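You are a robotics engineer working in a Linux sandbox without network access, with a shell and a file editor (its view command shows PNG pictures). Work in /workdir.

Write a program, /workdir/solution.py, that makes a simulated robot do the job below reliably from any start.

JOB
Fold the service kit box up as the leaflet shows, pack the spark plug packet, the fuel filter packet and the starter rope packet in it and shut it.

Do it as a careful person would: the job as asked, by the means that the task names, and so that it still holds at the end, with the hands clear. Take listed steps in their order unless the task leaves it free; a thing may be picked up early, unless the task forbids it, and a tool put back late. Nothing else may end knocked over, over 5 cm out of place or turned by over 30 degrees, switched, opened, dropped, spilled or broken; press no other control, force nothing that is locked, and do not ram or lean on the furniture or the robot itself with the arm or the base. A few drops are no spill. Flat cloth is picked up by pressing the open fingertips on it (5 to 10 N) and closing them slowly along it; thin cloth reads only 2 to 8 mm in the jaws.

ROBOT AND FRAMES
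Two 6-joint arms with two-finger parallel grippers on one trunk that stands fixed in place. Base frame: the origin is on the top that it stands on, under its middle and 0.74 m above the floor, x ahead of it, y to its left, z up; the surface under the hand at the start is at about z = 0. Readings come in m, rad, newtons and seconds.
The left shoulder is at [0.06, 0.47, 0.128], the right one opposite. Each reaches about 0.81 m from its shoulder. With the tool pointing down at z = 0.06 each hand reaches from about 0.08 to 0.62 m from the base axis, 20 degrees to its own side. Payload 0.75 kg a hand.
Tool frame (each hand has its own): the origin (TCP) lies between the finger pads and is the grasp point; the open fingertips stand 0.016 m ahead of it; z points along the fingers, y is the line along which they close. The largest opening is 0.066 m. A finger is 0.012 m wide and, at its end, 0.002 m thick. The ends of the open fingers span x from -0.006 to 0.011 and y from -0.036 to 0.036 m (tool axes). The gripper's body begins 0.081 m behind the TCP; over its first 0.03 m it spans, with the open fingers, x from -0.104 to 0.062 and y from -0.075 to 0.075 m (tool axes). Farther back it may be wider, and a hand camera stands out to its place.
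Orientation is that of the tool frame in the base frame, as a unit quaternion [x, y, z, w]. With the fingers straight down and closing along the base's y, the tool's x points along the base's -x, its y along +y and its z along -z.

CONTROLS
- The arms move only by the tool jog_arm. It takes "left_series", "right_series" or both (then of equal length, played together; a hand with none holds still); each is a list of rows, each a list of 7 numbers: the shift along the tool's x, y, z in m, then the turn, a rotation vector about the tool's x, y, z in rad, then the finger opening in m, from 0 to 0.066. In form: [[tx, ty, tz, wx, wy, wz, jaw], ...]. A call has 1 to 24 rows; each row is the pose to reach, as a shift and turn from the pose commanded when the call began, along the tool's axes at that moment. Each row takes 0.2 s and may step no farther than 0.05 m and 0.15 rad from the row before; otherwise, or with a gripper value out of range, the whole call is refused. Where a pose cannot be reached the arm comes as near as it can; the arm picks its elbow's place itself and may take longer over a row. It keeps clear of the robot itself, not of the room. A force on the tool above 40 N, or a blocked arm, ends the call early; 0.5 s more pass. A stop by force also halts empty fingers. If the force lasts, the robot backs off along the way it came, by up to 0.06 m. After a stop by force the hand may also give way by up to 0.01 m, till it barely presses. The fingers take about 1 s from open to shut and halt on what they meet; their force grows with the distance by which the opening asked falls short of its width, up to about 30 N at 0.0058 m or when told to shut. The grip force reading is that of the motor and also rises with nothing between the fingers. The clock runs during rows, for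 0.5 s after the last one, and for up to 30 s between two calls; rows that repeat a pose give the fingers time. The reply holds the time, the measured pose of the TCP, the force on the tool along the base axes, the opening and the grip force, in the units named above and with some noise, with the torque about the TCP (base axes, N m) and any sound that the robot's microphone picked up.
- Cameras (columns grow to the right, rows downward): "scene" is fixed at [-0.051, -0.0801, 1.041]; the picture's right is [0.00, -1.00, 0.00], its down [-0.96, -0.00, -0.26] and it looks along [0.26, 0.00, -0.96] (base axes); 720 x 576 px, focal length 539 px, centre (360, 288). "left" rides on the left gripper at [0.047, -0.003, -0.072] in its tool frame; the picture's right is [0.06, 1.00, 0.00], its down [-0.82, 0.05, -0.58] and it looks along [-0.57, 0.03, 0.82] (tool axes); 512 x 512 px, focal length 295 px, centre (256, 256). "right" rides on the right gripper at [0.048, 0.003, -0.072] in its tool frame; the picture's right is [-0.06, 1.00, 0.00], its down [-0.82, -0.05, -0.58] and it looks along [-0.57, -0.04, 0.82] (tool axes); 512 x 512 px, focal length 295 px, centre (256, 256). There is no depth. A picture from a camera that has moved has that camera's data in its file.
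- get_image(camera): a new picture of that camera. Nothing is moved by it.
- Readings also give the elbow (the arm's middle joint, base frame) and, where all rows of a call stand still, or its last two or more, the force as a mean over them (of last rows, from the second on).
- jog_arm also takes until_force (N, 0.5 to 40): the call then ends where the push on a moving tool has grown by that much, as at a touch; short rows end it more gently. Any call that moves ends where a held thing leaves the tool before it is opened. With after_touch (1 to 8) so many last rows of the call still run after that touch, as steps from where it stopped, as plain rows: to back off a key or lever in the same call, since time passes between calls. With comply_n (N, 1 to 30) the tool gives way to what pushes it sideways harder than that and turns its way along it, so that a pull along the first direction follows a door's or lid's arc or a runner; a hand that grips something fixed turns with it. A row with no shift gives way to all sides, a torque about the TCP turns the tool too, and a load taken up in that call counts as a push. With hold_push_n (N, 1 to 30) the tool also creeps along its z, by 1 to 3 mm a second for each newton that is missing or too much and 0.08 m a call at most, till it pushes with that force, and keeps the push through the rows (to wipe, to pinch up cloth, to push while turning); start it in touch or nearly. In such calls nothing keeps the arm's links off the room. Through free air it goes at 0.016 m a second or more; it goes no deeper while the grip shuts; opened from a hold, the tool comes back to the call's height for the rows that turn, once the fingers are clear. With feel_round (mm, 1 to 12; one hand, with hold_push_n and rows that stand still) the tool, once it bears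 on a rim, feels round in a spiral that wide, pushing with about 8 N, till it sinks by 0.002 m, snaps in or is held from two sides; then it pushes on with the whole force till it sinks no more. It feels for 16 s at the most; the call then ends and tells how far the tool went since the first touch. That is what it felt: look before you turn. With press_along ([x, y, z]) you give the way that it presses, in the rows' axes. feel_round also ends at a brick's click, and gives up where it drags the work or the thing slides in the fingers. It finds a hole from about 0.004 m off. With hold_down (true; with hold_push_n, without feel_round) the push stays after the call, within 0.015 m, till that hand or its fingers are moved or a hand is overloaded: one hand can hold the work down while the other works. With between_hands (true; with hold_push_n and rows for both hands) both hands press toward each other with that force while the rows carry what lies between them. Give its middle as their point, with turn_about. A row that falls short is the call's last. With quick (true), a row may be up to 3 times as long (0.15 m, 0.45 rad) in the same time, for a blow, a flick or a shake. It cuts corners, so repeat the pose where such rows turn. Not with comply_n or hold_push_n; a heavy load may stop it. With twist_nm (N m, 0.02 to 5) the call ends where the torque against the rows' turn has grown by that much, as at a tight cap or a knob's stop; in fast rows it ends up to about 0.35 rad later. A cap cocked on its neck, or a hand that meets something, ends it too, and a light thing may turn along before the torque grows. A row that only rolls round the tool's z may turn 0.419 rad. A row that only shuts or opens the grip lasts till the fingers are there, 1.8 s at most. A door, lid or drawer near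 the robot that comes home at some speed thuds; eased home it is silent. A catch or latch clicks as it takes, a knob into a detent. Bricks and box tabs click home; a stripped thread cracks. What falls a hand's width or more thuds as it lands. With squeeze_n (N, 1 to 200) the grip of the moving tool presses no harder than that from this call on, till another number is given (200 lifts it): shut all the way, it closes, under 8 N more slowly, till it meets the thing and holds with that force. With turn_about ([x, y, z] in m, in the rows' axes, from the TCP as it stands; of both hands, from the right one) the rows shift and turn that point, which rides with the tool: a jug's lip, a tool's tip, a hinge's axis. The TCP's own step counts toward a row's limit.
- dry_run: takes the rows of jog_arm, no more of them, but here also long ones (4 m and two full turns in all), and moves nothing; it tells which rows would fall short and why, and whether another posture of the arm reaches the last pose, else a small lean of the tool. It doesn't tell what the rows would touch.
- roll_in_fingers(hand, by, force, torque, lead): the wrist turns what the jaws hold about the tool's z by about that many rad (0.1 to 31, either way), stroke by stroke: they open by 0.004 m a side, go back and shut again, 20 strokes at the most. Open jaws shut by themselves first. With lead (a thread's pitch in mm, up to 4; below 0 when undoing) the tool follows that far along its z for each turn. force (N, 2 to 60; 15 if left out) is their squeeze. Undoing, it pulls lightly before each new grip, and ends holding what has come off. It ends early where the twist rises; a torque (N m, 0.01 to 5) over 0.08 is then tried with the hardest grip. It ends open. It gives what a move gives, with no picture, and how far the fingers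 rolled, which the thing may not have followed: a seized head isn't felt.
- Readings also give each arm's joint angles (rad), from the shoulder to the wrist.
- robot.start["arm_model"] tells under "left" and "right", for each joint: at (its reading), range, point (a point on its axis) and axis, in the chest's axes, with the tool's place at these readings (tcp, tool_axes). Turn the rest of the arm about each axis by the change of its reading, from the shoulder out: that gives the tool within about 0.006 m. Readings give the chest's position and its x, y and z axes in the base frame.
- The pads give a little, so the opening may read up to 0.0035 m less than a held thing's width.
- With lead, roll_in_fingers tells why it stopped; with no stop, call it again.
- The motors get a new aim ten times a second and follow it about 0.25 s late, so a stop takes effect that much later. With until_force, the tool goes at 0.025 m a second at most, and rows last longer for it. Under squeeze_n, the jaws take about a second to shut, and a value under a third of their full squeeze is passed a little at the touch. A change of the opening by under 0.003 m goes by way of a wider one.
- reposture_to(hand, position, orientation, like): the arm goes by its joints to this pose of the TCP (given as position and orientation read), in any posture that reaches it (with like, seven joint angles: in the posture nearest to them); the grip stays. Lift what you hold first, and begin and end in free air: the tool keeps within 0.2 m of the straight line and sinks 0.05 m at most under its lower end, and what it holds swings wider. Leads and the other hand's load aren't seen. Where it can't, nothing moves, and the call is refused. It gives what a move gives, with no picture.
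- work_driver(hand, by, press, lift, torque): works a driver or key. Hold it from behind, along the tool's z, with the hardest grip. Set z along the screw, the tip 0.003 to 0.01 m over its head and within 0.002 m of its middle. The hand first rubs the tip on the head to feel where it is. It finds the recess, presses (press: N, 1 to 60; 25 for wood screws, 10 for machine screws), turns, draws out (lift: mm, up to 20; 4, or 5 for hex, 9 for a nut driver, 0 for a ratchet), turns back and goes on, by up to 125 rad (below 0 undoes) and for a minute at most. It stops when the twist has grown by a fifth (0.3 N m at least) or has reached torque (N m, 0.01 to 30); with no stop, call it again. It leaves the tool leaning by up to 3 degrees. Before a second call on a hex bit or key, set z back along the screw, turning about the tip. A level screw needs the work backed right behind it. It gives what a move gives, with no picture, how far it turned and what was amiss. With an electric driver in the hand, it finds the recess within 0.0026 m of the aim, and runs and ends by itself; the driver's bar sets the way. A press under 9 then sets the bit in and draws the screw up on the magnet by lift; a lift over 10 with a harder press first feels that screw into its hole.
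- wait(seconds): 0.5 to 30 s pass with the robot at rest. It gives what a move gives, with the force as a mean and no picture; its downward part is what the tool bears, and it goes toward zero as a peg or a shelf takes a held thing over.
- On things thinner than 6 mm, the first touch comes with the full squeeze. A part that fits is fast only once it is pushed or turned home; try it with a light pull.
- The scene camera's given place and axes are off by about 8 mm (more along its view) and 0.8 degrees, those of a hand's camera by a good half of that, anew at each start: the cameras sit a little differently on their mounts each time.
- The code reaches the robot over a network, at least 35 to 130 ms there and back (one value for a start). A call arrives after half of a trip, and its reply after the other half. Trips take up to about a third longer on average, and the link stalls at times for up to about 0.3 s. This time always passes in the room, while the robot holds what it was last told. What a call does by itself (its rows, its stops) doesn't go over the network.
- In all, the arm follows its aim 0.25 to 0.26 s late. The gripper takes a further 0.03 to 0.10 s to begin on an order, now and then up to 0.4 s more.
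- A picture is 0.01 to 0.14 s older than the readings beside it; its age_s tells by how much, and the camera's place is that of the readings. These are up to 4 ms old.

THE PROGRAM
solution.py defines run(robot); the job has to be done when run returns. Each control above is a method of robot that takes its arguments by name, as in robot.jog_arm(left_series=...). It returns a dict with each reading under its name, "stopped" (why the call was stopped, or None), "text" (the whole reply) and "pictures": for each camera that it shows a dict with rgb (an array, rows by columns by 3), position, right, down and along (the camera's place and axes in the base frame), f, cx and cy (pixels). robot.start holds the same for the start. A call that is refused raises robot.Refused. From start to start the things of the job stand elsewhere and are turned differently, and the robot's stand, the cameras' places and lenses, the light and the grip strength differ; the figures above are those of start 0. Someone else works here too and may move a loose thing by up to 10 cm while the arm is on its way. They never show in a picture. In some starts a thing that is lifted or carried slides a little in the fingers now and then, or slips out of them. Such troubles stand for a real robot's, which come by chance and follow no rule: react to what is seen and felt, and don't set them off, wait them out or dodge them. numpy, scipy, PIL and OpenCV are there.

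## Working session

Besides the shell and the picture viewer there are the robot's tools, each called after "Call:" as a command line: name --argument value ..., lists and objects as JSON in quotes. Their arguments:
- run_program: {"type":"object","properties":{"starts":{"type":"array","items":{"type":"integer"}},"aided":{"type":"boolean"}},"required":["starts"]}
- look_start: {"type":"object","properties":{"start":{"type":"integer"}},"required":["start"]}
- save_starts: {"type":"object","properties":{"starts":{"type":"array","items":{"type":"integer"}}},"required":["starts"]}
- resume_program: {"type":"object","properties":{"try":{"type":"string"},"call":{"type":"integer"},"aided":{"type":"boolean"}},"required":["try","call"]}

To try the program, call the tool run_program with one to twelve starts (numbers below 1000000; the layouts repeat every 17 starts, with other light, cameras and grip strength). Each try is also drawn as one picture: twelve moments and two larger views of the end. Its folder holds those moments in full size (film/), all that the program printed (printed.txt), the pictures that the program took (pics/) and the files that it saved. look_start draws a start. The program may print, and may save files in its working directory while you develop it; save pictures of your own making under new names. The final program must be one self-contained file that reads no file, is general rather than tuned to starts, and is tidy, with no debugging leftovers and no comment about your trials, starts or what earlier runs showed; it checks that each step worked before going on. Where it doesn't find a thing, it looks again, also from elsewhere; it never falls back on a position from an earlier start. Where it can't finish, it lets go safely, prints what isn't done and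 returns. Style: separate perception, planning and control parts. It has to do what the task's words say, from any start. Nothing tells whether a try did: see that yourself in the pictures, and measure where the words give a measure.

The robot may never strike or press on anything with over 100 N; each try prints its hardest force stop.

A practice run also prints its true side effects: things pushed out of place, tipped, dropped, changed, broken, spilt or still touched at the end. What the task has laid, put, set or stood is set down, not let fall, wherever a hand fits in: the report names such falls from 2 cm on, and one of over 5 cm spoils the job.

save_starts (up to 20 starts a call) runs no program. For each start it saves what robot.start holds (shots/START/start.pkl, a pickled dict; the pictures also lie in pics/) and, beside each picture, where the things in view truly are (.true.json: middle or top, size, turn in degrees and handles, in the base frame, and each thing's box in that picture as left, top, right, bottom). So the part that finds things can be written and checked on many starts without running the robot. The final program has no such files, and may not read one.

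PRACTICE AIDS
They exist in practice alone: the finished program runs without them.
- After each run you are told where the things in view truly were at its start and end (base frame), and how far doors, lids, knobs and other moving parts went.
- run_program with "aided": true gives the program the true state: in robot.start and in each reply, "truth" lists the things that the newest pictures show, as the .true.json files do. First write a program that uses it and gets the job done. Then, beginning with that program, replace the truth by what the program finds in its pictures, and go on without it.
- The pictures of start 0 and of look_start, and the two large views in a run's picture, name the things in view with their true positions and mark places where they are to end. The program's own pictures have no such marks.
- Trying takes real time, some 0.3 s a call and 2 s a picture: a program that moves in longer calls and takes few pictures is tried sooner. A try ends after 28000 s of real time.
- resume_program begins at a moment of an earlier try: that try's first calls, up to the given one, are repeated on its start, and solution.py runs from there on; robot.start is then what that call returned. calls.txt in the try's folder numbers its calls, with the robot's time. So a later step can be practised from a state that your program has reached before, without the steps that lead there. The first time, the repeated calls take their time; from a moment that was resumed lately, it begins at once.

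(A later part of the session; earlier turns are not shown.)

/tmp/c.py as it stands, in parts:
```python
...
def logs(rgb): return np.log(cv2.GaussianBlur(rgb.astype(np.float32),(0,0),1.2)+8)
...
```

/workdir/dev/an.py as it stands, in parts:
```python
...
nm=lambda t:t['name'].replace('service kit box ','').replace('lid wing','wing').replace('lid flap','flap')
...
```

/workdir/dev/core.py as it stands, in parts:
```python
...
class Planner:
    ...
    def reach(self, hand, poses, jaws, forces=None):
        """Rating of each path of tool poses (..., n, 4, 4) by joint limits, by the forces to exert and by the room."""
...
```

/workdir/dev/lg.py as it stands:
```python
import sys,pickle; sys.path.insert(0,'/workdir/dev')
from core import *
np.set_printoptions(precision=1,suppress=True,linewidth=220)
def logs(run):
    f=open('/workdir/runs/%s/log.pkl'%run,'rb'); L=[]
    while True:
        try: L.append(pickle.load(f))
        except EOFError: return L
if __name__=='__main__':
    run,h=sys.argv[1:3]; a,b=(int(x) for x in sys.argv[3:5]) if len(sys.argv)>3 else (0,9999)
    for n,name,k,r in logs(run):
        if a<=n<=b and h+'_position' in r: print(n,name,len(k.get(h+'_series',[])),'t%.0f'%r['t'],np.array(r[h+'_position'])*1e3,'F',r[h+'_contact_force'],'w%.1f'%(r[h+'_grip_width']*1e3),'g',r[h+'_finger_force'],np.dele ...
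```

```bash
cd /workdir && cat dev/an.py; python3 dev/an.py 079_start1 296 360 l; sed -n 1,140p src/10_geometry.py | grep -n -i "panel\|tab\|slot" | head -60
```

```text
# an.py run a b [hands]: fingertips and forces in the box frame, with the true folds
from lg import *
import glob
np.set_printoptions(precision=0,suppress=True,linewidth=250)
SHORT=lambda k:''.join(w[0] for w in k.split()).upper() if ' ' in k else k
nm=lambda t:t['name'].replace('service kit box ','').replace('lid wing','wing').replace('lid flap','flap')
def est(run,n):
    ws=sorted(glob.glob('/workdir/runs/%s/w*.pkl'%run)); ws=[w for w in ws if int(w[-7:-4])<=n] or ws[:1]
    E=Estimator(); E.__dict__.update(pickle.load(open(ws[-1],'rb'))['E']); return E
def report(run,a,b,hands=None):
    last={}; prev={}
    for n,name,k,r in logs(run):
        T={nm(t):t for t in r.get('truth') or []}; ch=[]
        for key,t in T.items():
            if 'now' in t and abs(t['now']-last.get(key,0))>1.5: ch.append('%s%.0f'%(SHORT(key),t['now'])); last[key]=t['now']
        if 'service kit box' in T: box=T['service kit box']
        if not(a<=n<=b) or 'left_position' not in r: continue
        E=est(run,n); C=E.carton; out=[]
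        for h in HANDS:
            if (hands and h[0] not in hands) or (not hands and h+'_series' not in k): continue
            P=pose(r[h+'_position'],Rotation.from_quat(r[h+'_orientation']).as_matrix()); q=np.delete(r[h+'_joint angles'],2)
            L=inverse(C)@E.corrected(h,q,P); w=r[h+'_grip_width']
            tips=[transform(L,fingertip(s,w))*1e3 for s in ((1,-1) if w>.004 else (0,))]
            out.append('%s%d %s F%s'%(h[0],len(k.get(h+'_series',[])),''.join(map(str,tips)),-C[:3,:3].T@r[h+'_contact_force']))
        mv=(inverse(C)@table_pose(*box['centre'][:2],box['yaw']*DEG)); mv=table_place(mv)*[1e3,1e3,1/DEG]
        print(n,' | '.join(out),'box%s'%mv,('tilt%d'%box['tilt'])*(box['tilt']>1),' '.join(ch),(r['stopped'] or '')[8:40],r.get('heard') or '')
if __name__=='__main__': report(sys.argv[1],int(sys.argv[2]),int(sys.argv[3]),*sys.argv[4:])
297 l5 [   9. -149.   46.][  16. -111.   69.] F[ 2. -0. -5.] box[-2.  1. -1.]    
298 l24 [ 11. -67.  32.][ 18. -29.  54.] F[-12.   9.  -5.] box[-2.  1. -1.]  WT78 IW7 FW91 RFE101 LFE98 RS87  
299 l10 [ 15. -63.  15.][ 15. -38.  15.] F[-8.  6. -0.] box[-2.  1.  0.]  IW56 WT98 RFE92 LS91 LFE92 RS91 in row 10 (left hand): the held  
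300 l1 [ 16. -63.  16.][ 15. -37.  16.] F[ 1. -1. -1.] box[-2.  2.  0.]   in row 1 (left hand): the held t 
301 l1 [ 15. -64.  16.][ 15. -37.  16.] F[-1. -0. -1.] box[-2.  2. -1.]  RFE90 LFE90 in row 1 (left hand): the held t 
302 l1 [ 16. -63.  15.][ 16. -39.  15.] F[-4.  5. -4.] box[-2.  2. -1.]  IW59  
303 l2 [ 16. -63.  16.][ 16. -41.  16.] F[-14.  14.  -0.] box[-2.  2. -1.]  IW68 WT92  
304 l11 [ 13. -63.  20.][ 13. -55.  20.] F[-7. -1. 18.] box[-4.  2. -1.]  IW110 WT70 RS88  
305 l13 [ 15. -65.  84.][ 15. -35.  85.] F[-1.  1.  8.] box[-4.  3. -2.]    
306 l0 [ 16. -66.  85.][ 16. -36.  86.] F[-5.  4. -0.] box[-4.  2. -2.]    
307 l10 [ 70. -79. 133.][ 12. -58. 156.] F[ 16. -11.  -2.] box[-4.  2. -2.]    
309 l12 [101. -73. 105.][ 89.  -8. 105.] F[  9. -11.   3.] box[-5.  2. -2.]  IW108  
311 l0 [102. -72. 105.][ 91.  -7. 105.] F[ 7. -8.  3.] box[-5.  2. -2.]  RS86 RFE84 LS87 IW63 LFE85 FW52 WT53  
312 l24 [ 382. -495.  192.][ 339. -445.  191.] F[ 8.  5. -5.] box[-5.  2. -2.]    
313 l0 [ 382. -495.  191.][ 340. -444.  191.] F[ 9.  5. -4.] box[-5.  2. -2.]    
314 l0 [ 382. -494.  191.][ 340. -444.  191.] F[ 6.  3. -3.] box[-5.  2. -2.]    
316 l0 [ 391. -489.  191.][ 348. -439.  191.] F[ 5.  4. -2.] box[-3.  2. -1.]    
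317 l0 [ 392. -489.  191.][ 348. -439.  191.] F[ 5.  3. -1.] box[-3.  2. -1.]    
318 l0 [ 392. -489.  191.][ 348. -439.  191.] F[ 5.  3. -2.] box[-3.  2. -1.]    
319 l24 [  38. -340.  194.][ 103. -342.  183.] F[-15.   1.   5.] box[-3.  2. -1.]    
320 l16 [ -2. -24. 115.][ -2. -90. 115.] F[-19.  12.   5.] box[-3.  2. -1.]    
323 l1 [  1. -24. 112.][  2. -90. 112.] F[-6.  4.  0.] box[-2.  2. -1.]    
324 l9 [  1. -55.  57.] F[ 5. -3. -5.] box[-2.  2. -1.]    
325 l8 [  2. -48.  53.][  2. -62.  53.] F[-4.  4.  1.] box[-2.  2. -1.]  IW66 FW56 RFE90 LS89 LFE89 RS89 in row 6 (left hand): the force  
326 l3 [  4. -42.  53.][  4. -69.  53.] F[-13.   7.   4.] box[-2.  2. -1.]  WT55  
327 l4 [ 11. -38.  96.][ 11. -66.  96.] F[-1.  2.  8.] box[-2.  2. -1.]  IW63 LS88 FW51 RFE85 LFE85 RS88  
328 l5 [ 11. -36. 150.][ 11. -64. 150.] F[0. 1. 8.] box[-2.  2. -1.]    
329 l0 [ 11. -36. 151.][ 10. -63. 151.] F[-0.  1.  7.] box[-2.  2. -1.]    
330 l0 [ 11. -36. 152.][ 10. -63. 152.] F[ 2. -1.  6.] box[-2.  2. -1.]    
331 l0 [ 12. -36. 152.][ 11. -64. 152.] F[-11.   7.   2.] box[-2.  2. -1.]    
332 l24 [ 148. -446.  222.][ 196. -402.  213.] F[13.  2. -4.] box[-2.  2. -1.]    
333 l16 [ 393. -488.  191.][ 350. -439.  190.] F[ 8.  5. -4.] box[-2.  2. -1.]    
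334 l0 [ 394. -488.  190.][ 351. -438.  190.] F[ 7.  4. -3.] box[-2.  2. -1.]    
336 l0 [ 393. -489.  190.][ 349. -439.  190.] F[ 5.  3. -1.] box[-2.  2. -1.]    
337 l0 [ 393. -489.  190.][ 349. -439.  190.] F[5. 4. 0.] box[-2.  2. -1.]    
339 l0 [ 393. -489.  190.][ 350. -439.  190.] F[4. 3. 0.] box[-2.  2. -1.]    
340 l0 [ 393. -489.  190.][ 350. -439.  190.] F[ 3.  3. -0.] box[-2.  2. -1.]    
342 l0 [ 396. -488.  190.][ 352. -438.  190.] F[4. 1. 0.] box[-1.  1. -1.]    
343 l0 [ 396. -488.  190.][ 352. -438.  190.] F[3. 2. 0.] box[-1.  1. -1.]    
344 l0 [ 396. -488.  190.][ 352. -438.  190.] F[ 3.  2. -1.] box[-1.  1. -1.]    
345 l15 [  11. -107.   76.][ 21. -51. 109.] F[-14.   6.   2.] box[-1.  1. -1.]    
347 l5 [ 13. -61.  55.][ 15. -54.  59.] F[ 2. -0. -6.] box[-2.  1. -1.]    
348 l23 [  5. -52.  53.][ 13. -17.  75.] F[-3.  2. -2.] box[-2.  1. -1.]  IW65 FW58 RFE112 LS90 LFE112 RS90 in row 15 (left hand): the force 
349 l3 [  3. -53.  54.][13. -7. 84.] F[-10.   3.   2.] box[-2.  1. -1.]  FW50 RFE94 LFE89  
350 l4 [  9. -71.  91.][ 21. -25. 121.] F[16. -7.  3.] box[-2.  1. -1.]  IW63 LS87 RFE88 LFE85 RS86  
351 l5 [  8. -72. 145.][ 20. -26. 175.] F[-1.  0.  8.] box[-2.  1. -1.]    
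352 l0 [  8. -71. 147.][ 19. -25. 177.] F[0. 1. 7.] box[-2.  1. -1.]    
353 l0 [  9. -72. 147.][ 20. -26. 177.] F[-12.   5.   2.] box[-2.  1. -1.]    
354 l8 [  78. -159.   94.][  50. -127.  144.] F[13. -4.  3.] box[-2.  1. -1.]    
356 l0 [  80. -160.   94.][  51. -128.  144.] F[11. -2.  3.] box[-2.  0. -1.]    
357 l0 [  80. -160.   94.][  52. -128.  144.] F[10. -3.  2.] box[-2.  0. -1.]    
359 l0 [  80. -161.   95.][  52. -129.  146.] F[ 5. -1.  2.] box[-2.  0. -1.]    
360 l0 [  80. -161.   96.][  52. -130.  146.] F[ 5. -0.  3.] box[-2.  0. -1.]    
65:def table_pose(x, y, yaw):
71:def table_place(T):
```

```bash
cd /workdir && f(){ echo "== $1"; python3 dev/an.py 079_start$1 $2 $3 $4 | grep -v "[lr]0 " | sed 's/in row.*held.*/HELD/' | cut -c1-130; }; f 2 315 324 r; f 10 361 370 l; f 12 325 334 l; f 14 355 364 r; f 8 274 284 l; f 11 336 345 r; f 7 324 336 l; grep -n "PANELS = \|def _panels" -A28 src/10_geometry.py | head -70
```

```text
== 2
315 r5 [  14. -100.   78.][   7. -138.   55.] F[-3.  0. -5.] box[-2.  3.  0.]    
316 r24 [ 15. -25.  56.][  8. -63.  33.] F[ 8.  5. -6.] box[-2.  3.  0.]  WT77 IW8 FW91 RFE98 LS87 LFE98  
317 r9 [ 16. -38.  16.][ 15. -63.  16.] F[3. 2. 0.] box[-1.  2.  0.]  IW58 FW89 WT97 RFE90 LS90 LFE90 RS90 HELD
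318 r1 [ 17. -38.  16.][ 16. -62.  16.] F[10.  8. -2.] box[-0.  3.  1.]    
319 r2 [ 17. -40.  16.][ 17. -60.  16.] F[ 7.  8. -2.] box[0. 4. 1.]  IW74 WT88  
320 r11 [ 20. -48.  24.][ 20. -57.  24.] F[-4. -8. 20.] box[1. 6. 2.] tilt3 IW110 WT70 BW3 LS89  
321 r13 [ 18. -35.  86.][ 18. -65.  86.] F[2. 2. 7.] box[1. 7. 2.]  WT76 BW0 IW102  
323 r9 [ 14. -27. 152.][-17. -84. 152.] F[-17.  -9.  -3.] box[1. 7. 2.]    
== 10
361 l5 [  -5. -159.   37.][ -12. -121.   59.] F[ 1.  3. -4.] box[11. -3.  1.]    
362 l24 [ -6. -78.  39.][-14. -40.  62.] F[-5. 11. -4.] box[11. -3.  1.]  WT79 IW4 FW78 LFE91 RS86 RFE88  
363 l13 [-13. -63.  17.][-13. -35.  18.] F[  8. -12.  -2.] box[11. -3.  0.]  IW53 FW90 WT98 RS92 LS92 RFE92 HELD
364 l1 [-13. -62.  17.][-13. -35.  17.] F[-6.  8. -2.] box[10. -2.  0.]    
365 l2 [-14. -61.  17.][-14. -39.  17.] F[-9. 15. -1.] box[10. -2.  0.]  IW61 RFE90  
366 l11 [-14. -58.  25.][-14. -50.  25.] F[-3. -2. 19.] box[10.  0.  0.] tilt3 IW110 WT70 BW3 LS90  
367 l13 [-14. -67.  84.][-14. -37.  85.] F[1. 0. 7.] box[10.  1.  0.]  WT79 BW0 IW100  
369 l3 [-39. -91. 147.][-38. -25. 147.] F[-10.  12.   4.] box[10.  1.  0.]    
== 12
325 l5 [  -8. -134.   55.][-15. -95.  78.] F[ 5.  1. -5.] box[-3.  3. -1.]    
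326 l24 [-11. -61.  26.][-17. -23.  45.] F[-17.  10.  -4.] box[-3.  3. -1.]  WT92 IW10 FW90 LFE90 RS90 RFE94  
327 l7 [-17. -62.  17.][-17. -34.  18.] F[ 19. -10.  -1.] box[-3.  3. -1.]  IW54 WT97 RFE91 HELD
328 l1 [-18. -59.  17.][-18. -36.  17.] F[-21.  11.   4.] box[-4.  5. -2.]  IW59  
329 l2 [-18. -59.  17.][-18. -37.  17.] F[-10.   8.   0.] box[-5.  6. -2.]  IW62  
330 l11 [-20. -56.  24.][-20. -48.  24.] F[-2. -5. 21.] box[-5.  6. -2.] tilt2 IW110 WT70 BW2  
331 l13 [-16. -65.  87.][-16. -35.  87.] F[-2.  1.  7.] box[-4.  7. -2.]  WT78 BW0 IW101  
333 l19 [ 32. -70. 156.][-25. -37. 156.] F[ 3. -2. -5.] box[-4.  7. -2.]    
== 14
355 r5 [  1. -93.  80.][ -12. -131.   61.] F[-1. 12. -2.] box[ 2. -1. -0.]    
356 r24 [  1. -26.  36.][ -5. -62.  26.] F[ 4. 15. -7.] box[ 2. -1. -0.]  WT98 IW22 FW90 RFE92 LFE90 RS90  
357 r5 [ -1. -36.  20.][ -1. -62.  19.] F[-0. -5. -2.] box[ 2. -2. -0.]  IW55 RFE90 HELD
358 r1 [ -1. -36.  20.][ -1. -62.  20.] F[ 3.  4. -5.] box[ 2. -2. -0.]    
359 r2 [ -1. -39.  20.][ -1. -61.  19.] F[ 5. 17. -4.] box[ 1.  0. -0.]  IW63 WT96  
360 r11 [ -1. -50.  23.][ -0. -58.  23.] F[-3.  7. 22.] box[1. 2. 1.]  IW110 WT70  
361 r13 [  3. -37.  83.][  3. -67.  83.] F[0. 3. 8.] box[1. 2. 1.]  WT78 IW101  
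363 r4 [ 79. -50. 126.][  58. -112.  127.] F[ -6. -19.  -1.] box[1. 2. 1.]    
== 8
274 l5 [   7. -143.   52.][  15. -105.   75.] F[ 3.  1. -6.] box[3. 3. 1.]    
275 l24 [  8. -69.  37.][ 15. -30.  60.] F[-7.  8. -7.] box[3. 3. 1.]  WT65 IW12 FW91 RFE99 LFE99  
276 l11 [ 15. -69.  13.][ 15. -32.  13.] F[-0. -2. -1.] box[3. 3. 1.]  IW58 FW88 WT93 RFE90 LFE90 LS89 RS89 HELD
277 l1 [ 15. -65.  14.][ 14. -39.  13.] F[ 3. -1. -1.] box[ 1.  3. -0.]  IW61 WT96 HELD
278 l1 [ 14. -66.  14.][ 14. -39.  13.] F[ 3. -1. -1.] box[ 1.  3. -0.]   HELD
279 l1 [ 17. -64.  13.][ 17. -39.  13.] F[-8.  8. -4.] box[ 1.  3. -0.]  FW90  
280 l2 [ 17. -63.  13.][ 17. -42.  13.] F[-12.  11.  -5.] box[ 0.  4. -0.]  IW78 WT84  
281 l11 [ 15. -62.  15.][ 14. -54.  15.] F[-7. -1. 20.] box[-0.  4. -0.]  IW110 WT70 BW1  
282 l13 [ 13. -65.  83.][ 13. -35.  83.] F[-0.  1.  7.] box[-0.  4. -1.]    
284 l11 [ 72. -69. 132.][ 11. -57. 154.] F[14. -7. -1.] box[-0.  4. -1.]    
== 11
336 r5 [  0. -97.  46.][-13. -59.  66.] F[-1.  4. -4.] box[-3.  0. -1.]    
337 r22 [-16. -57.  13.][-16. -33.  14.] F[ 4. -8.  3.] box[-3.  6. -4.]  IW92 FW88 WT69 LFE90 RFE90 LS88 HELD
338 r1 [-13. -59.  14.][-14. -35.  14.] F[-3. 11.  3.] box[-2.  5. -4.]    
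339 r2 [-14. -55.  14.][-14. -46.  14.] F[-5. 11.  2.] box[-1.  7. -5.]  FW90 IW110  
340 r11 [ -9. -62.  21.][ -9. -53.  21.] F[ -1. -10.  20.] box[-0.  1. -2.] tilt3 BW3  
341 r13 [-11. -68.  82.][-11. -39.  82.] F[ 1. -0.  9.] box[-1.  0. -2.]  BW0  
343 r18 [  11. -107.  149.][-47. -77. 149.] F[-1.  2. -6.] box[-1.  0. -2.]  IW109  
345 r19 [-47. -27. 146.][-43. -92. 146.] F[ 0.  2. -5.] box[-3. -0. -1.]    
== 7
324 l5 [  -7. -156.   46.][   0. -117.   69.] F[ 5.  2. -4.] box[-3.  0.  0.]    
325 l24 [ -7. -80.  42.][ -0. -41.  65.] F[  6.   6. -11.] box[-3.  0.  0.]  WT47 IW11 FW92 LFE101 LS81 RFE99  
326 l13 [ -2. -64.  18.][ -3. -39.  18.] F[-15.   9.  -7.] box[-2.  1.  0.]  IW98 WT58 LFE92 RFE92 LS87 RS87  
327 l2 [ -3. -63.  17.][ -3. -55.  17.] F[  2.   6. -16.] box[-2.  1.  0.]  IW116 WT63 LFE90 RFE90  
328 l11 [ -3. -64.  19.][ -3. -55.  19.] F[-32.   2.  22.] box[-4.  1.  0.] tilt2 IW121 WT59 BW2  
329 l13 [  1. -64.  72.][  1. -34.  72.] F[-2.  1.  8.] box[-3.  1.  0.]  IW67 WT31 FW52 RFE84 LFE86  
330 l4 [ 48. -88. 140.][ 45. -22. 140.] F[19. -7. -3.] box[-3.  1.  0.]    
332 l12 [ 73. -70. 147.][ 11. -72. 169.] F[ 2. -2.  6.] box[-3.  0. -0.]    
335 l20 [ 511. -400.  190.][ 453. -369.  190.] F[ 6.  9. -5.] box[-3.  0. -0.]    
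295:PANELS = _blank()
296-FLAT = {name: 0.0 for name in PANELS}
297-HINGE_AXES = {name: np.cross(panel.outward, EZ) for name, panel in PANELS.items()}
298-
299-
300-def crease_turn(name, angle):
301-    """What a fold by angle (any shape) does to a panel, seen from its parent."""
302-    axis, hinge, T = np.abs(HINGE_AXES[name]).argmax(), PANELS[name].hinge, np.zeros(np.shape(angle) + (4, 4))
303-    T[..., :3, :3] = _about(axis, angle * HINGE_AXES[name][axis])
304-    T[..., :3, 3], T[..., 3, 3] = hinge - T[..., :3, :3] @ hinge, 1
305-    return T
306-
307-
308-def panel_pose(angles, name):
309-    """The pose that takes a panel's points from the flat blank to their folded places."""
310-    return panel_pose(angles, PANELS[name].parent) @ crease_turn(name, angles[name]) if PANELS[name].parent else np.eye(4)
311-
312-
313-def panel_poses(angles):
314-    poses = {"floor": np.eye(4)}
315-    for name, panel in list(PANELS.items())[1:]:
316-        poses[name] = poses[panel.parent] @ crease_turn(name, angles[name])
317-    return poses
318-
319-
320-def family(name):
321-    """A panel and all that hang on it."""
322-    return {name}.union(*(family(child) for child, panel in PANELS.items() if panel.parent == name))
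323-
```

```bash
cd /workdir && cat > dev/fr.py <<'E'
# fr.py run a b: true front angles with decimals
from an import *
def fr(run,a,b):
    last=None
    for n,name,k,r in logs(run):
        T={nm(t):t for t in r.get('truth') or []}
        if a<=n<=b and 'inner wall' in T:
            v=[T[p]['now'] if p in T else -1 for p in('front wall','wall top','inner wall','left side','right side','left front ear','right front ear')]
            if v!=last: print(n,'t%.1f'%r['t'],' '.join('%.1f'%x for x in v),'| tot %.1f'%sum(v[:3]),'jaw',r.get('left_grip_width'),r.get('right_grip_width'),r.get('heard') or '')
            last=v
if __name__=='__main__':
    for i in range(1,len(sys.argv),3): print('==',sys.argv[i]); fr(sys.argv[i],int(sys.argv[i+1]),int(sys.argv[i+2]))
E
python3 dev/fr.py 079_start1 303 311 079_start8 280 290 079_start2 319 339 079_start12 329 349 079_start11 339 346; sed -n 262,294p src/10_geometry.py
```

```text
== 079_start1
303 t742.4 89.5 91.8 68.0 89.9 89.4 89.6 89.6 | tot 249.3 jaw 0.0215 0.0 
304 t745.2 90.0 70.2 109.9 89.4 88.3 89.6 89.6 | tot 270.1 jaw 0.0084 0.0 
305 t748.6 89.8 69.7 108.6 89.3 88.4 89.6 89.6 | tot 268.1 jaw 0.0302 0.0 
307 t752.2 89.8 69.7 108.5 89.3 88.3 89.6 89.6 | tot 268.0 jaw 0.0659 0.0 
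309 t756.6 89.7 69.7 108.3 89.3 88.3 89.6 89.6 | tot 267.7 jaw 0.0659 0.0 
311 t761.2 51.7 53.3 62.9 87.2 86.4 85.1 84.5 | tot 167.9 jaw 0.0659 0.0 
== 079_start8
280 t687.1 90.3 84.5 77.5 89.5 89.5 89.8 89.8 | tot 252.3 jaw 0.021 0.0003 
281 t689.9 90.0 70.1 110.0 88.3 88.3 89.6 89.6 | tot 270.1 jaw 0.0086 0.0003 
282 t693.3 89.8 69.6 108.8 88.3 88.3 89.6 89.6 | tot 268.2 jaw 0.0301 0.0003 
284 t697.2 89.8 69.6 108.7 88.3 88.3 89.6 89.6 | tot 268.1 jaw 0.0656 0.0003 
286 t701.7 89.8 69.6 108.5 88.3 88.3 89.6 89.6 | tot 267.9 jaw 0.0656 0.0003 
288 t706.4 51.7 52.0 63.8 86.4 86.3 85.2 84.6 | tot 167.5 jaw 0.0656 0.0003 
== 079_start2
319 t750.8 89.3 88.1 73.6 89.1 89.5 89.6 89.6 | tot 251.0 jaw 0.0 0.0204 
320 t753.6 89.9 70.0 110.1 88.6 89.0 89.6 89.6 | tot 270.0 jaw 0.0 0.0087 
321 t757.0 89.6 76.4 102.4 88.6 89.0 89.6 89.6 | tot 268.4 jaw 0.0 0.0297 
322 t758.1 89.6 76.6 102.3 88.6 89.0 89.6 89.6 | tot 268.5 jaw 0.0 0.0297 
323 t760.5 89.5 76.9 102.0 88.6 89.0 89.6 89.6 | tot 268.4 jaw 0.0 0.0655 
325 t764.9 89.5 77.3 101.6 88.6 88.9 89.6 89.6 | tot 268.4 jaw 0.0 0.0655 
327 t768.9 89.5 77.6 101.4 88.6 88.9 89.6 89.6 | tot 268.5 jaw 0.0 0.0655 
330 t776.4 -1.0 77.6 101.4 -1.0 88.9 -1.0 89.6 | tot 178.0 jaw 0.0447 0.0655 
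332 t778.0 -1.0 -1.0 101.4 88.6 88.9 -1.0 89.6 | tot 99.4 jaw 0.0002 0.0655 
333 t779.6 -1.0 -1.0 101.3 88.6 88.9 -1.0 89.6 | tot 99.3 jaw 0.0002 0.0655 
334 t780.8 -1.0 -1.0 101.1 88.6 88.9 -1.0 89.6 | tot 99.1 jaw 0.0002 0.0655 
335 t784.6 89.5 78.1 100.8 -1.0 -1.0 89.6 89.6 | tot 268.4 jaw 0.0002 0.0655 
337 t787.1 89.5 78.2 100.7 -1.0 88.8 89.6 89.6 | tot 268.4 jaw 0.0002 0.0001 
338 t789.2 89.4 92.2 86.9 -1.0 89.5 89.6 89.6 | tot 268.5 jaw 0.0002 0.0002 click, click
== 079_start12
329 t798.7 89.1 96.3 62.0 90.0 90.3 89.6 89.6 | tot 247.4 jaw 0.0221 0.0002 
330 t801.5 90.0 70.0 110.0 90.0 90.1 89.6 89.6 | tot 270.0 jaw 0.0084 0.0002 
331 t804.8 89.5 77.9 101.1 90.0 90.0 89.6 89.6 | tot 268.5 jaw 0.0301 0.0002 
332 t805.9 89.5 78.1 100.8 90.0 90.0 89.6 89.6 | tot 268.4 jaw 0.0301 0.0002 
333 t810.4 89.5 78.6 100.3 90.0 90.0 89.6 89.6 | tot 268.4 jaw 0.0658 0.0002 
335 t814.0 89.5 78.9 100.1 90.0 90.0 89.6 89.6 | tot 268.5 jaw 0.0658 0.0002 
337 t818.4 89.5 79.2 99.8 90.0 90.0 89.6 89.6 | tot 268.5 jaw 0.0658 0.0002 
340 t829.5 -1.0 79.2 99.8 90.0 90.0 89.6 -1.0 | tot 178.0 jaw 0.0658 0.0447 
    return corners + [(-x, y) for x, y in corners[::-1]]


def _blank():
    floor = _panel(None, (0, 0), (0, 1), _both_halves([(96.5, -61.6), (96.5, 61.6)]), range(4))
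    for x0, x1 in ((0.035, 0.0715), (-0.0715, -0.035)):
        slot = np.array([(x0, -0.0528), (x1, -0.0528), (x1, -0.0571), (x0, -0.0571)])
        floor.cut.extend(zip(slot, np.roll(slot, -1, 0)))
    panels = {
        "floor": floor,
        "front wall": _panel("floor", (0, -HALF_DEPTH), (0, -1), _both_halves([(98.2, -109.2), (98.2, -61.6)]), (1, 3)),
        "wall top": _panel("front wall", (0, -0.1087), (0, -1), _both_halves([(93.9, -115.6), (94.3, -109.2)]), (1, 3)),
        "inner wall": _panel("wall top", (0, -0.1156), (0, -1), _both_halves(
            [(36.2, -160.8), (37.2, -163.8), (69.4, -163.8), (70.4, -160.8), (91.2, -160.8), (93.9, -115.6)]), (5,)),
        "back wall": _panel("floor", (0, HALF_DEPTH), (0, 1), _both_halves([(96.9, 61.6), (96.9, 108.5)]), (1, 3)),
        "lid": _panel("back wall", (0, LID_HINGE), (0, 1), _both_halves([(93, 108.5), (93, 222.5)]), range(4)),
        "flap": _panel("lid", (0, FLAP_HINGE), (0, 1), _both_halves([(87.5, 222.5), (75.9, 261.8)]), (3,)),
    }
    for name, s in (("left", -1), ("right", 1)):
        side = name + " side"
        panels[side] = _panel("floor", (HALF_WIDTH, 0), (1, 0),
                              [(96.5, -58.4), (143.9, -58.4), (143.9, 58.4), (96.5, 58.4)], (0, 2, 3), s)
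        panels[name + " front ear"] = _panel(
            side, (0.121, -EAR_HINGE), (0, -1),
            [(99.9, -58.4), (99.9, -118.3), (131.9, -118.3), (142, -98.2), (142, -58.4)], (4,), s)
        panels[name + " back ear"] = _panel(
            side, (0.121, EAR_HINGE), (0, 1), [(99.9, 58.4), (142, 58.4), (142, 93.3), (132, 113.4), (99.9, 113.4)], (0,), s)
        panels[name + " wing"] = _panel(
            "lid", (WING_HINGE, 0.165), (1, 0), [(93, 115.5), (102.5, 117.7), (114.8, 129.4), (123.8, 143.3),
                                                 (131.5, 158.6), (131.5, 200.9), (93, 216)], (6,), s)
    return panels

Traceback (most recent call last):
  File "/workdir/dev/fr.py", line 12, in <module>
    for i in range(1,len(sys.argv),3): print('==',sys.argv[i]); fr(sys.argv[i],int(sys.argv[i+1]),int(sys.argv[i+2]))
                                                                ~~^^^^^^^^^^^^^^^^^^^^^^^^^^^^^^^^^^^^^^^^^^^^^^^^^^^
  File "/workdir/dev/fr.py", line 9, in fr
    if v!=last: print(n,'t%.1f'%r['t'],' '.join('%.1f'%x for x in v),'| tot %.1f'%sum(v[:3]),'jaw',r.get('left_grip_width'),r.get('right_grip_width'),r.get('heard') or '')
                                ~^^^^^
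KeyError: 't'
```

```bash
cd /workdir
sed -n 140,262p src/10_geometry.py; sed -n 323,438p src/10_geometry.py
```

```text
    lift = (np.arctan2(np.hypot(d[..., 0], d[..., 1]), d[..., 2])
            - np.arctan2(FOREARM * np.sin(bend), UPPER_ARM + FOREARM * cos))
    M = np.swapaxes(_about(2, yaw) @ _about(1, lift + bend), -1, -2) @ R
    return np.stack([s * yaw, lift - ELBOW_SET, bend + ELBOW_SET, s * np.arctan2(M[..., 1, 2], M[..., 0, 2]),
                     np.arccos(np.clip(M[..., 2, 2], -1, 1)), s * np.arctan2(M[..., 2, 1], -M[..., 2, 0])], -1)


def joint_margin(q):
    return np.minimum(q - JOINT_LOW, JOINT_HIGH - q).min(-1)


def joint_axes(hand, q):
    """Direction of each joint's axis and a point on it."""
    (T, elbow, wrist), s = arm_chain(hand, q), SENSE[hand]
    waist = _about(2, s * q[0])
    forearm = waist @ _about(1, q[1] + q[2])
    axes = [s * EZ, waist[:, 1], waist[:, 1], s * forearm[:, 2], (forearm @ _about(2, s * q[3]))[:, 1], s * T[:3, 2]]
    return np.array(axes), np.array([SHOULDER[hand], SHOULDER[hand], elbow, wrist, wrist, wrist])


def gravity_torque(hand, q):
    (T, elbow, wrist), (axes, points) = arm_chain(hand, q), joint_axes(hand, q)
    links = [(0.8, 0.35 * SHOULDER[hand] + 0.65 * elbow, 2), (0.75, 0.4 * elbow + 0.6 * wrist, 3),
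             (0.65, wrist + T[:3, :3] @ [-0.01, 0, 0.085], 6)]
    torque = np.zeros(6)
    for mass, centre, n in links:
        torque[:n] += (np.cross(centre - points[:n], -9.81 * mass * EZ) * axes[:n]).sum(1)
    return torque


def joint_yield(hand, q, force):
    """How far the joints give way when the fingertips exert force."""
    axes, points = joint_axes(hand, q)
    return np.cross(axes, transform(forward(hand, q), TIP) - points) @ force / JOINT_STIFFNESS


def bracing(force):
    """The force of the hand that holds the carton down while the other exerts force; the table's friction helps it."""
    return np.r_[-0.6 * force[:2], -16.0 - 0.6 * max(force[2], 0)]


def friction_force(hand, q, heading):
    """What the joints' friction adds to the force that the arm believes it exerts."""
    axes, points = joint_axes(hand, q)
    return np.linalg.solve(np.hstack([np.cross(axes, forward(hand, q)[:3, 3] - points), axes]), JOINT_FRICTION * heading)[:3]


def push_reading(hand, q, force):
    """About what the arm reads while it builds up force against the friction of its shoulder and elbow; q is (..., 6)."""
    T, elbow, wrist = arm_chain(hand, q)
    axis = unit(np.cross(EZ, wrist - SHOULDER[hand]))
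    a, b = (JOINT_FRICTION[j] * np.sign((np.cross(axis, T[..., :3, 3] - joint) * force).sum(-1, keepdims=True))
            for j, joint in ((1, SHOULDER[hand]), (2, elbow)))
    friction = (a * (wrist - elbow) - b * (wrist - SHOULDER[hand])) / (UPPER_ARM * FOREARM * np.sin(q[..., 2:3] - ELBOW_SET) + 1e-6)
    return np.linalg.norm(force + friction, axis=-1)


def fingertip(side, jaw):
    """Middle of one fingertip's inner edge in the tool frame; side 0 gives the point between both."""
    return TIP + side * jaw / 2 * EY


def tool_at(point, axes, tool_point=TIP):
    """The tool pose that puts tool_point on point."""
    return pose(np.asarray(point, float) - axes @ tool_point, axes)


# Balls that enclose the robot: x, y, z in the tool frame and radius, in mm.
_FINGER = np.array([(3.5, 2, 10, 5.5), (3.5, 3.5, 0, 8), (3.5, 6, -15, 11), (3.5, 9, -34, 15), (3.5, 13, -55, 19),
                    (0, 21, -72, 20)])
_PALM = np.array([(0, y, -93, 29) for y in (-50, -25, 0, 25, 50)]
                 + [(47, 0, -72, 22), (-82, 0, -108, 31), (-48, 0, -112, 28), (0, 0, -130, 36), (0, 0, -168, 36), (0, 0, -200, 40)])
GRIPPER_BALLS = np.vstack([np.stack([_FINGER, _FINGER * [1, -1, 1, 1]], 1).reshape(-1, 4), _PALM]) / 1000
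JAW_TRAVEL = np.outer([0.5, -0.5] * len(_FINGER) + [0] * len(_PALM), EY)
ABOVE_TIPS, ABOVE_FINGERS = slice(4, None), slice(2 * len(_FINGER), None)


def balls_of(centres, radius):
    return np.concatenate([centres, np.broadcast_to(radius, np.shape(centres)[:-1])[..., None]], -1)


def gripper_balls(T, jaw):
    local = GRIPPER_BALLS[:, :3] + np.asarray(jaw, float)[..., None, None] * JAW_TRAVEL
    return balls_of(local @ np.swapaxes(T[..., :3, :3], -1, -2) + T[..., None, :3, 3], GRIPPER_BALLS[:, 3])


def arm_balls(hand, q, jaw):
    T, elbow, wrist = arm_chain(hand, q)
    links = [wrist + t * (elbow - wrist) for t in (0.17, 0.34, 0.5, 0.67, 0.84, 1)]
    links += [elbow + t * (SHOULDER[hand] - elbow) for t in (0.2, 0.4)]
    return np.concatenate([gripper_balls(T, jaw), balls_of(np.stack(links, -2), 0.045)], -2)


def gap_between(balls, others):
    """Least gap between each group of balls (..., n, 4) and the others (m, 4)."""
    others = np.reshape(others, (-1, 4))
    if not len(others):
        return np.ones(balls.shape[:-2])
    parts = np.array_split(balls.reshape(-1, 4), 1 + balls.size * len(others) // 4000000)
    gaps = np.concatenate([(cdist(part[:, :3], others[:, :3]) - others[:, 3]).min(1) - part[:, 3] for part in parts])
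    return gaps.reshape(balls.shape[:-1]).min(-1)


# ---- carton --------------------------------------------------------------------------
# Carton frame: origin on the table under the middle of the floor, x across, y towards the lid.

CARD = 0.003
HALF_WIDTH, HALF_DEPTH, RIM = 0.0965, 0.0616, 0.050
EAR_HINGE, WING_HINGE, LID_HINGE, FLAP_HINGE = 0.0584, 0.092, 0.1085, 0.2216

Panel = namedtuple("Panel", "parent hinge outward outline cut")


def _panel(parent, hinge, outward, corners, creases, mirror=1):
    """corners run anticlockwise, in mm on the flat blank; creases numbers the sides that are not cut."""
    outline = np.array(corners, float) * [mirror, 1] / 1000
    cut = [(outline[i], outline[(i + 1) % len(outline)])[::mirror] for i in range(len(outline)) if i not in creases]
    return Panel(parent, np.array([hinge[0] * mirror, hinge[1], CARD / 2]),
                 np.array([outward[0] * mirror, outward[1], 0.0]), outline[::mirror], cut)


def _both_halves(corners):
    return corners + [(-x, y) for x, y in corners[::-1]]


NUMBERS = {name: number for number, name in enumerate(PANELS)}
CARRIES = np.array([[part in family(name) and name != "floor" for part in PANELS] for name in PANELS])


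def folded(name, fold):
    """The angles that make up a fold. The narrow wall top and the inner wall go together, under the latter's name;
    the lower of their creases takes the fold first."""
    if name != "inner wall":
        return {name: fold}
    lower = min(max(fold / 2, fold - 20 * DEG), 90 * DEG)
    return {"wall top": lower, "inner wall": fold - lower}


def fold_of(angles, name):
    return sum(angles[part] for part in folded(name, 0))


ROLLED = {"front wall": 89.5 * DEG, "wall top": 86 * DEG, "inner wall": 93 * DEG}


def is_rolled(angles):
    """Whether the front stands as it only does with its tabs in their slots."""
    return angles["front wall"] > 80 * DEG and fold_of(angles, "inner wall") > 155 * DEG


def tucked(wall, slope):
    """The folds of a lid that slopes up by so much from level, with its flap's edge against the inner wall."""
    ridge = HALF_DEPTH + (LID_HINGE - HALF_DEPTH) * np.cos(wall) - (FLAP_HINGE - LID_HINGE) * np.cos(slope)
    return {"back wall": wall, "lid": np.pi - slope - wall, "flap": slope + np.arccos(np.clip((ridge + 0.0517) / 0.0402, -1, 1))}


def lid_slope(angles):
    return np.pi - angles["back wall"] - angles["lid"]


def inside_outline(outline, points):
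    """Which of the points (..., 2) lie in the polygon."""
    a, b = outline, np.roll(outline, -1, 0)
    x, y = points[..., 0, None], points[..., 1, None]
    crossing = a[:, 0] + (y - a[:, 1]) * (b[:, 0] - a[:, 0]) / np.where(b[:, 1] == a[:, 1], 1, b[:, 1] - a[:, 1])
    return (((a[:, 1] > y) != (b[:, 1] > y)) & (x < crossing)).sum(-1) % 2 == 1


def along_segments(segments, spacing):
    """Evenly spread points on line segments, with the direction of the segment at each."""
    points, directions = [], []
    for a, b in segments:
        n = max(1, int(np.linalg.norm(b - a) / spacing))
        points.append(a + np.outer(np.arange(1, n + 1) / (n + 1), b - a))
        directions.append(np.tile(unit(b - a), (n, 1)))
    return np.vstack(points), np.vstack(directions)


def lifted(points, z):
    return np.concatenate([points, np.full(np.shape(points)[:-1] + (1,), z)], -1)


def _face_points(outline, spacing):
    low, high = outline.min(0), outline.max(0)
    counts = np.maximum(np.round((high - low) / spacing), 1).astype(int)
    grid = np.stack(np.meshgrid(*[(np.arange(n) + 0.5) / n for n in counts]), -1).reshape(-1, 2)
    points = low + grid * (high - low)
    return points[inside_outline(outline, points)]


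FACE_POINTS = {name: _face_points(panel.outline, 0.012) for name, panel in PANELS.items()}
RIM_POINTS = {name: np.vstack([panel.outline, along_segments(zip(panel.outline, np.roll(panel.outline, -1, 0)), 0.012)[0]])
              for name, panel in PANELS.items()}


def carton_balls(angles, names=PANELS, table=np.eye(4)):
    """Small balls all over those parts of the named panels that stand above the table."""
    poses = panel_poses(angles)
    points = np.vstack([np.zeros((0, 3))] + [transform(poses[name], lifted(np.vstack([RIM_POINTS[name], FACE_POINTS[name]]), CARD / 2))
                                             for name in names])
    return balls_of(transform(table, points[points[:, 2] > 2 * CARD]), CARD / 2)


def carton_rim(angles):
    poses = panel_poses(angles)
    return np.vstack([transform(poses[name], lifted(RIM_POINTS[name], CARD / 2)) for name in PANELS])


# A crease is a spring up to its elastic range. Beyond, it folds under a steady moment and keeps part of the fold.
CREASE_MOMENT, CREASE_RANGE, CREASE_SET = 1.8, 14.5 * DEG, 0.585      # the moment in N m per m of crease


def rest_after(fold):
    return max(0.0, CREASE_SET * (fold - CREASE_RANGE))


def crease_moment(name, angle, rest):
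    length, farthest = np.ptp(PANELS[name].outline @ HINGE_AXES[name][:2]), CREASE_RANGE + max(rest, 0) / CREASE_SET
    return CREASE_MOMENT * length * np.clip((angle - rest) / (farthest - rest), -1, 1)


# ---- other things --------------------------------------------------------------------

PACKETS = {"starter rope": (0.056, 0.046, 0.018), "fuel filter": (0.046, 0.030, 0.020), "spark plug": (0.075, 0.022, 0.020)}
LEAFLET, LEAFLET_LEAN = (0.420, 0.193, 0.265), 0.153      # a board on a foot; its top leans so far back along its own y

Packet = namedtuple("Packet", "place size doubt")      # the size as it lies, height last; how far off the place may be


def cuboid_corners(size):
    return np.array(list(itertools.product((-0.5, 0.5), (-0.5, 0.5), (0, 1)))) * size


def packet_balls(packet, frame=np.eye(4)):
    length, width, height = packet.size
    grid = itertools.product(*[np.linspace(-1, 1, int(side / 0.01) + 1) * (side / 2 - 0.007) for side in (length, width)])
    return balls_of(transform(frame @ table_pose(*packet.place), lifted(np.array(list(grid)), height - 0.007)), 0.008)
```

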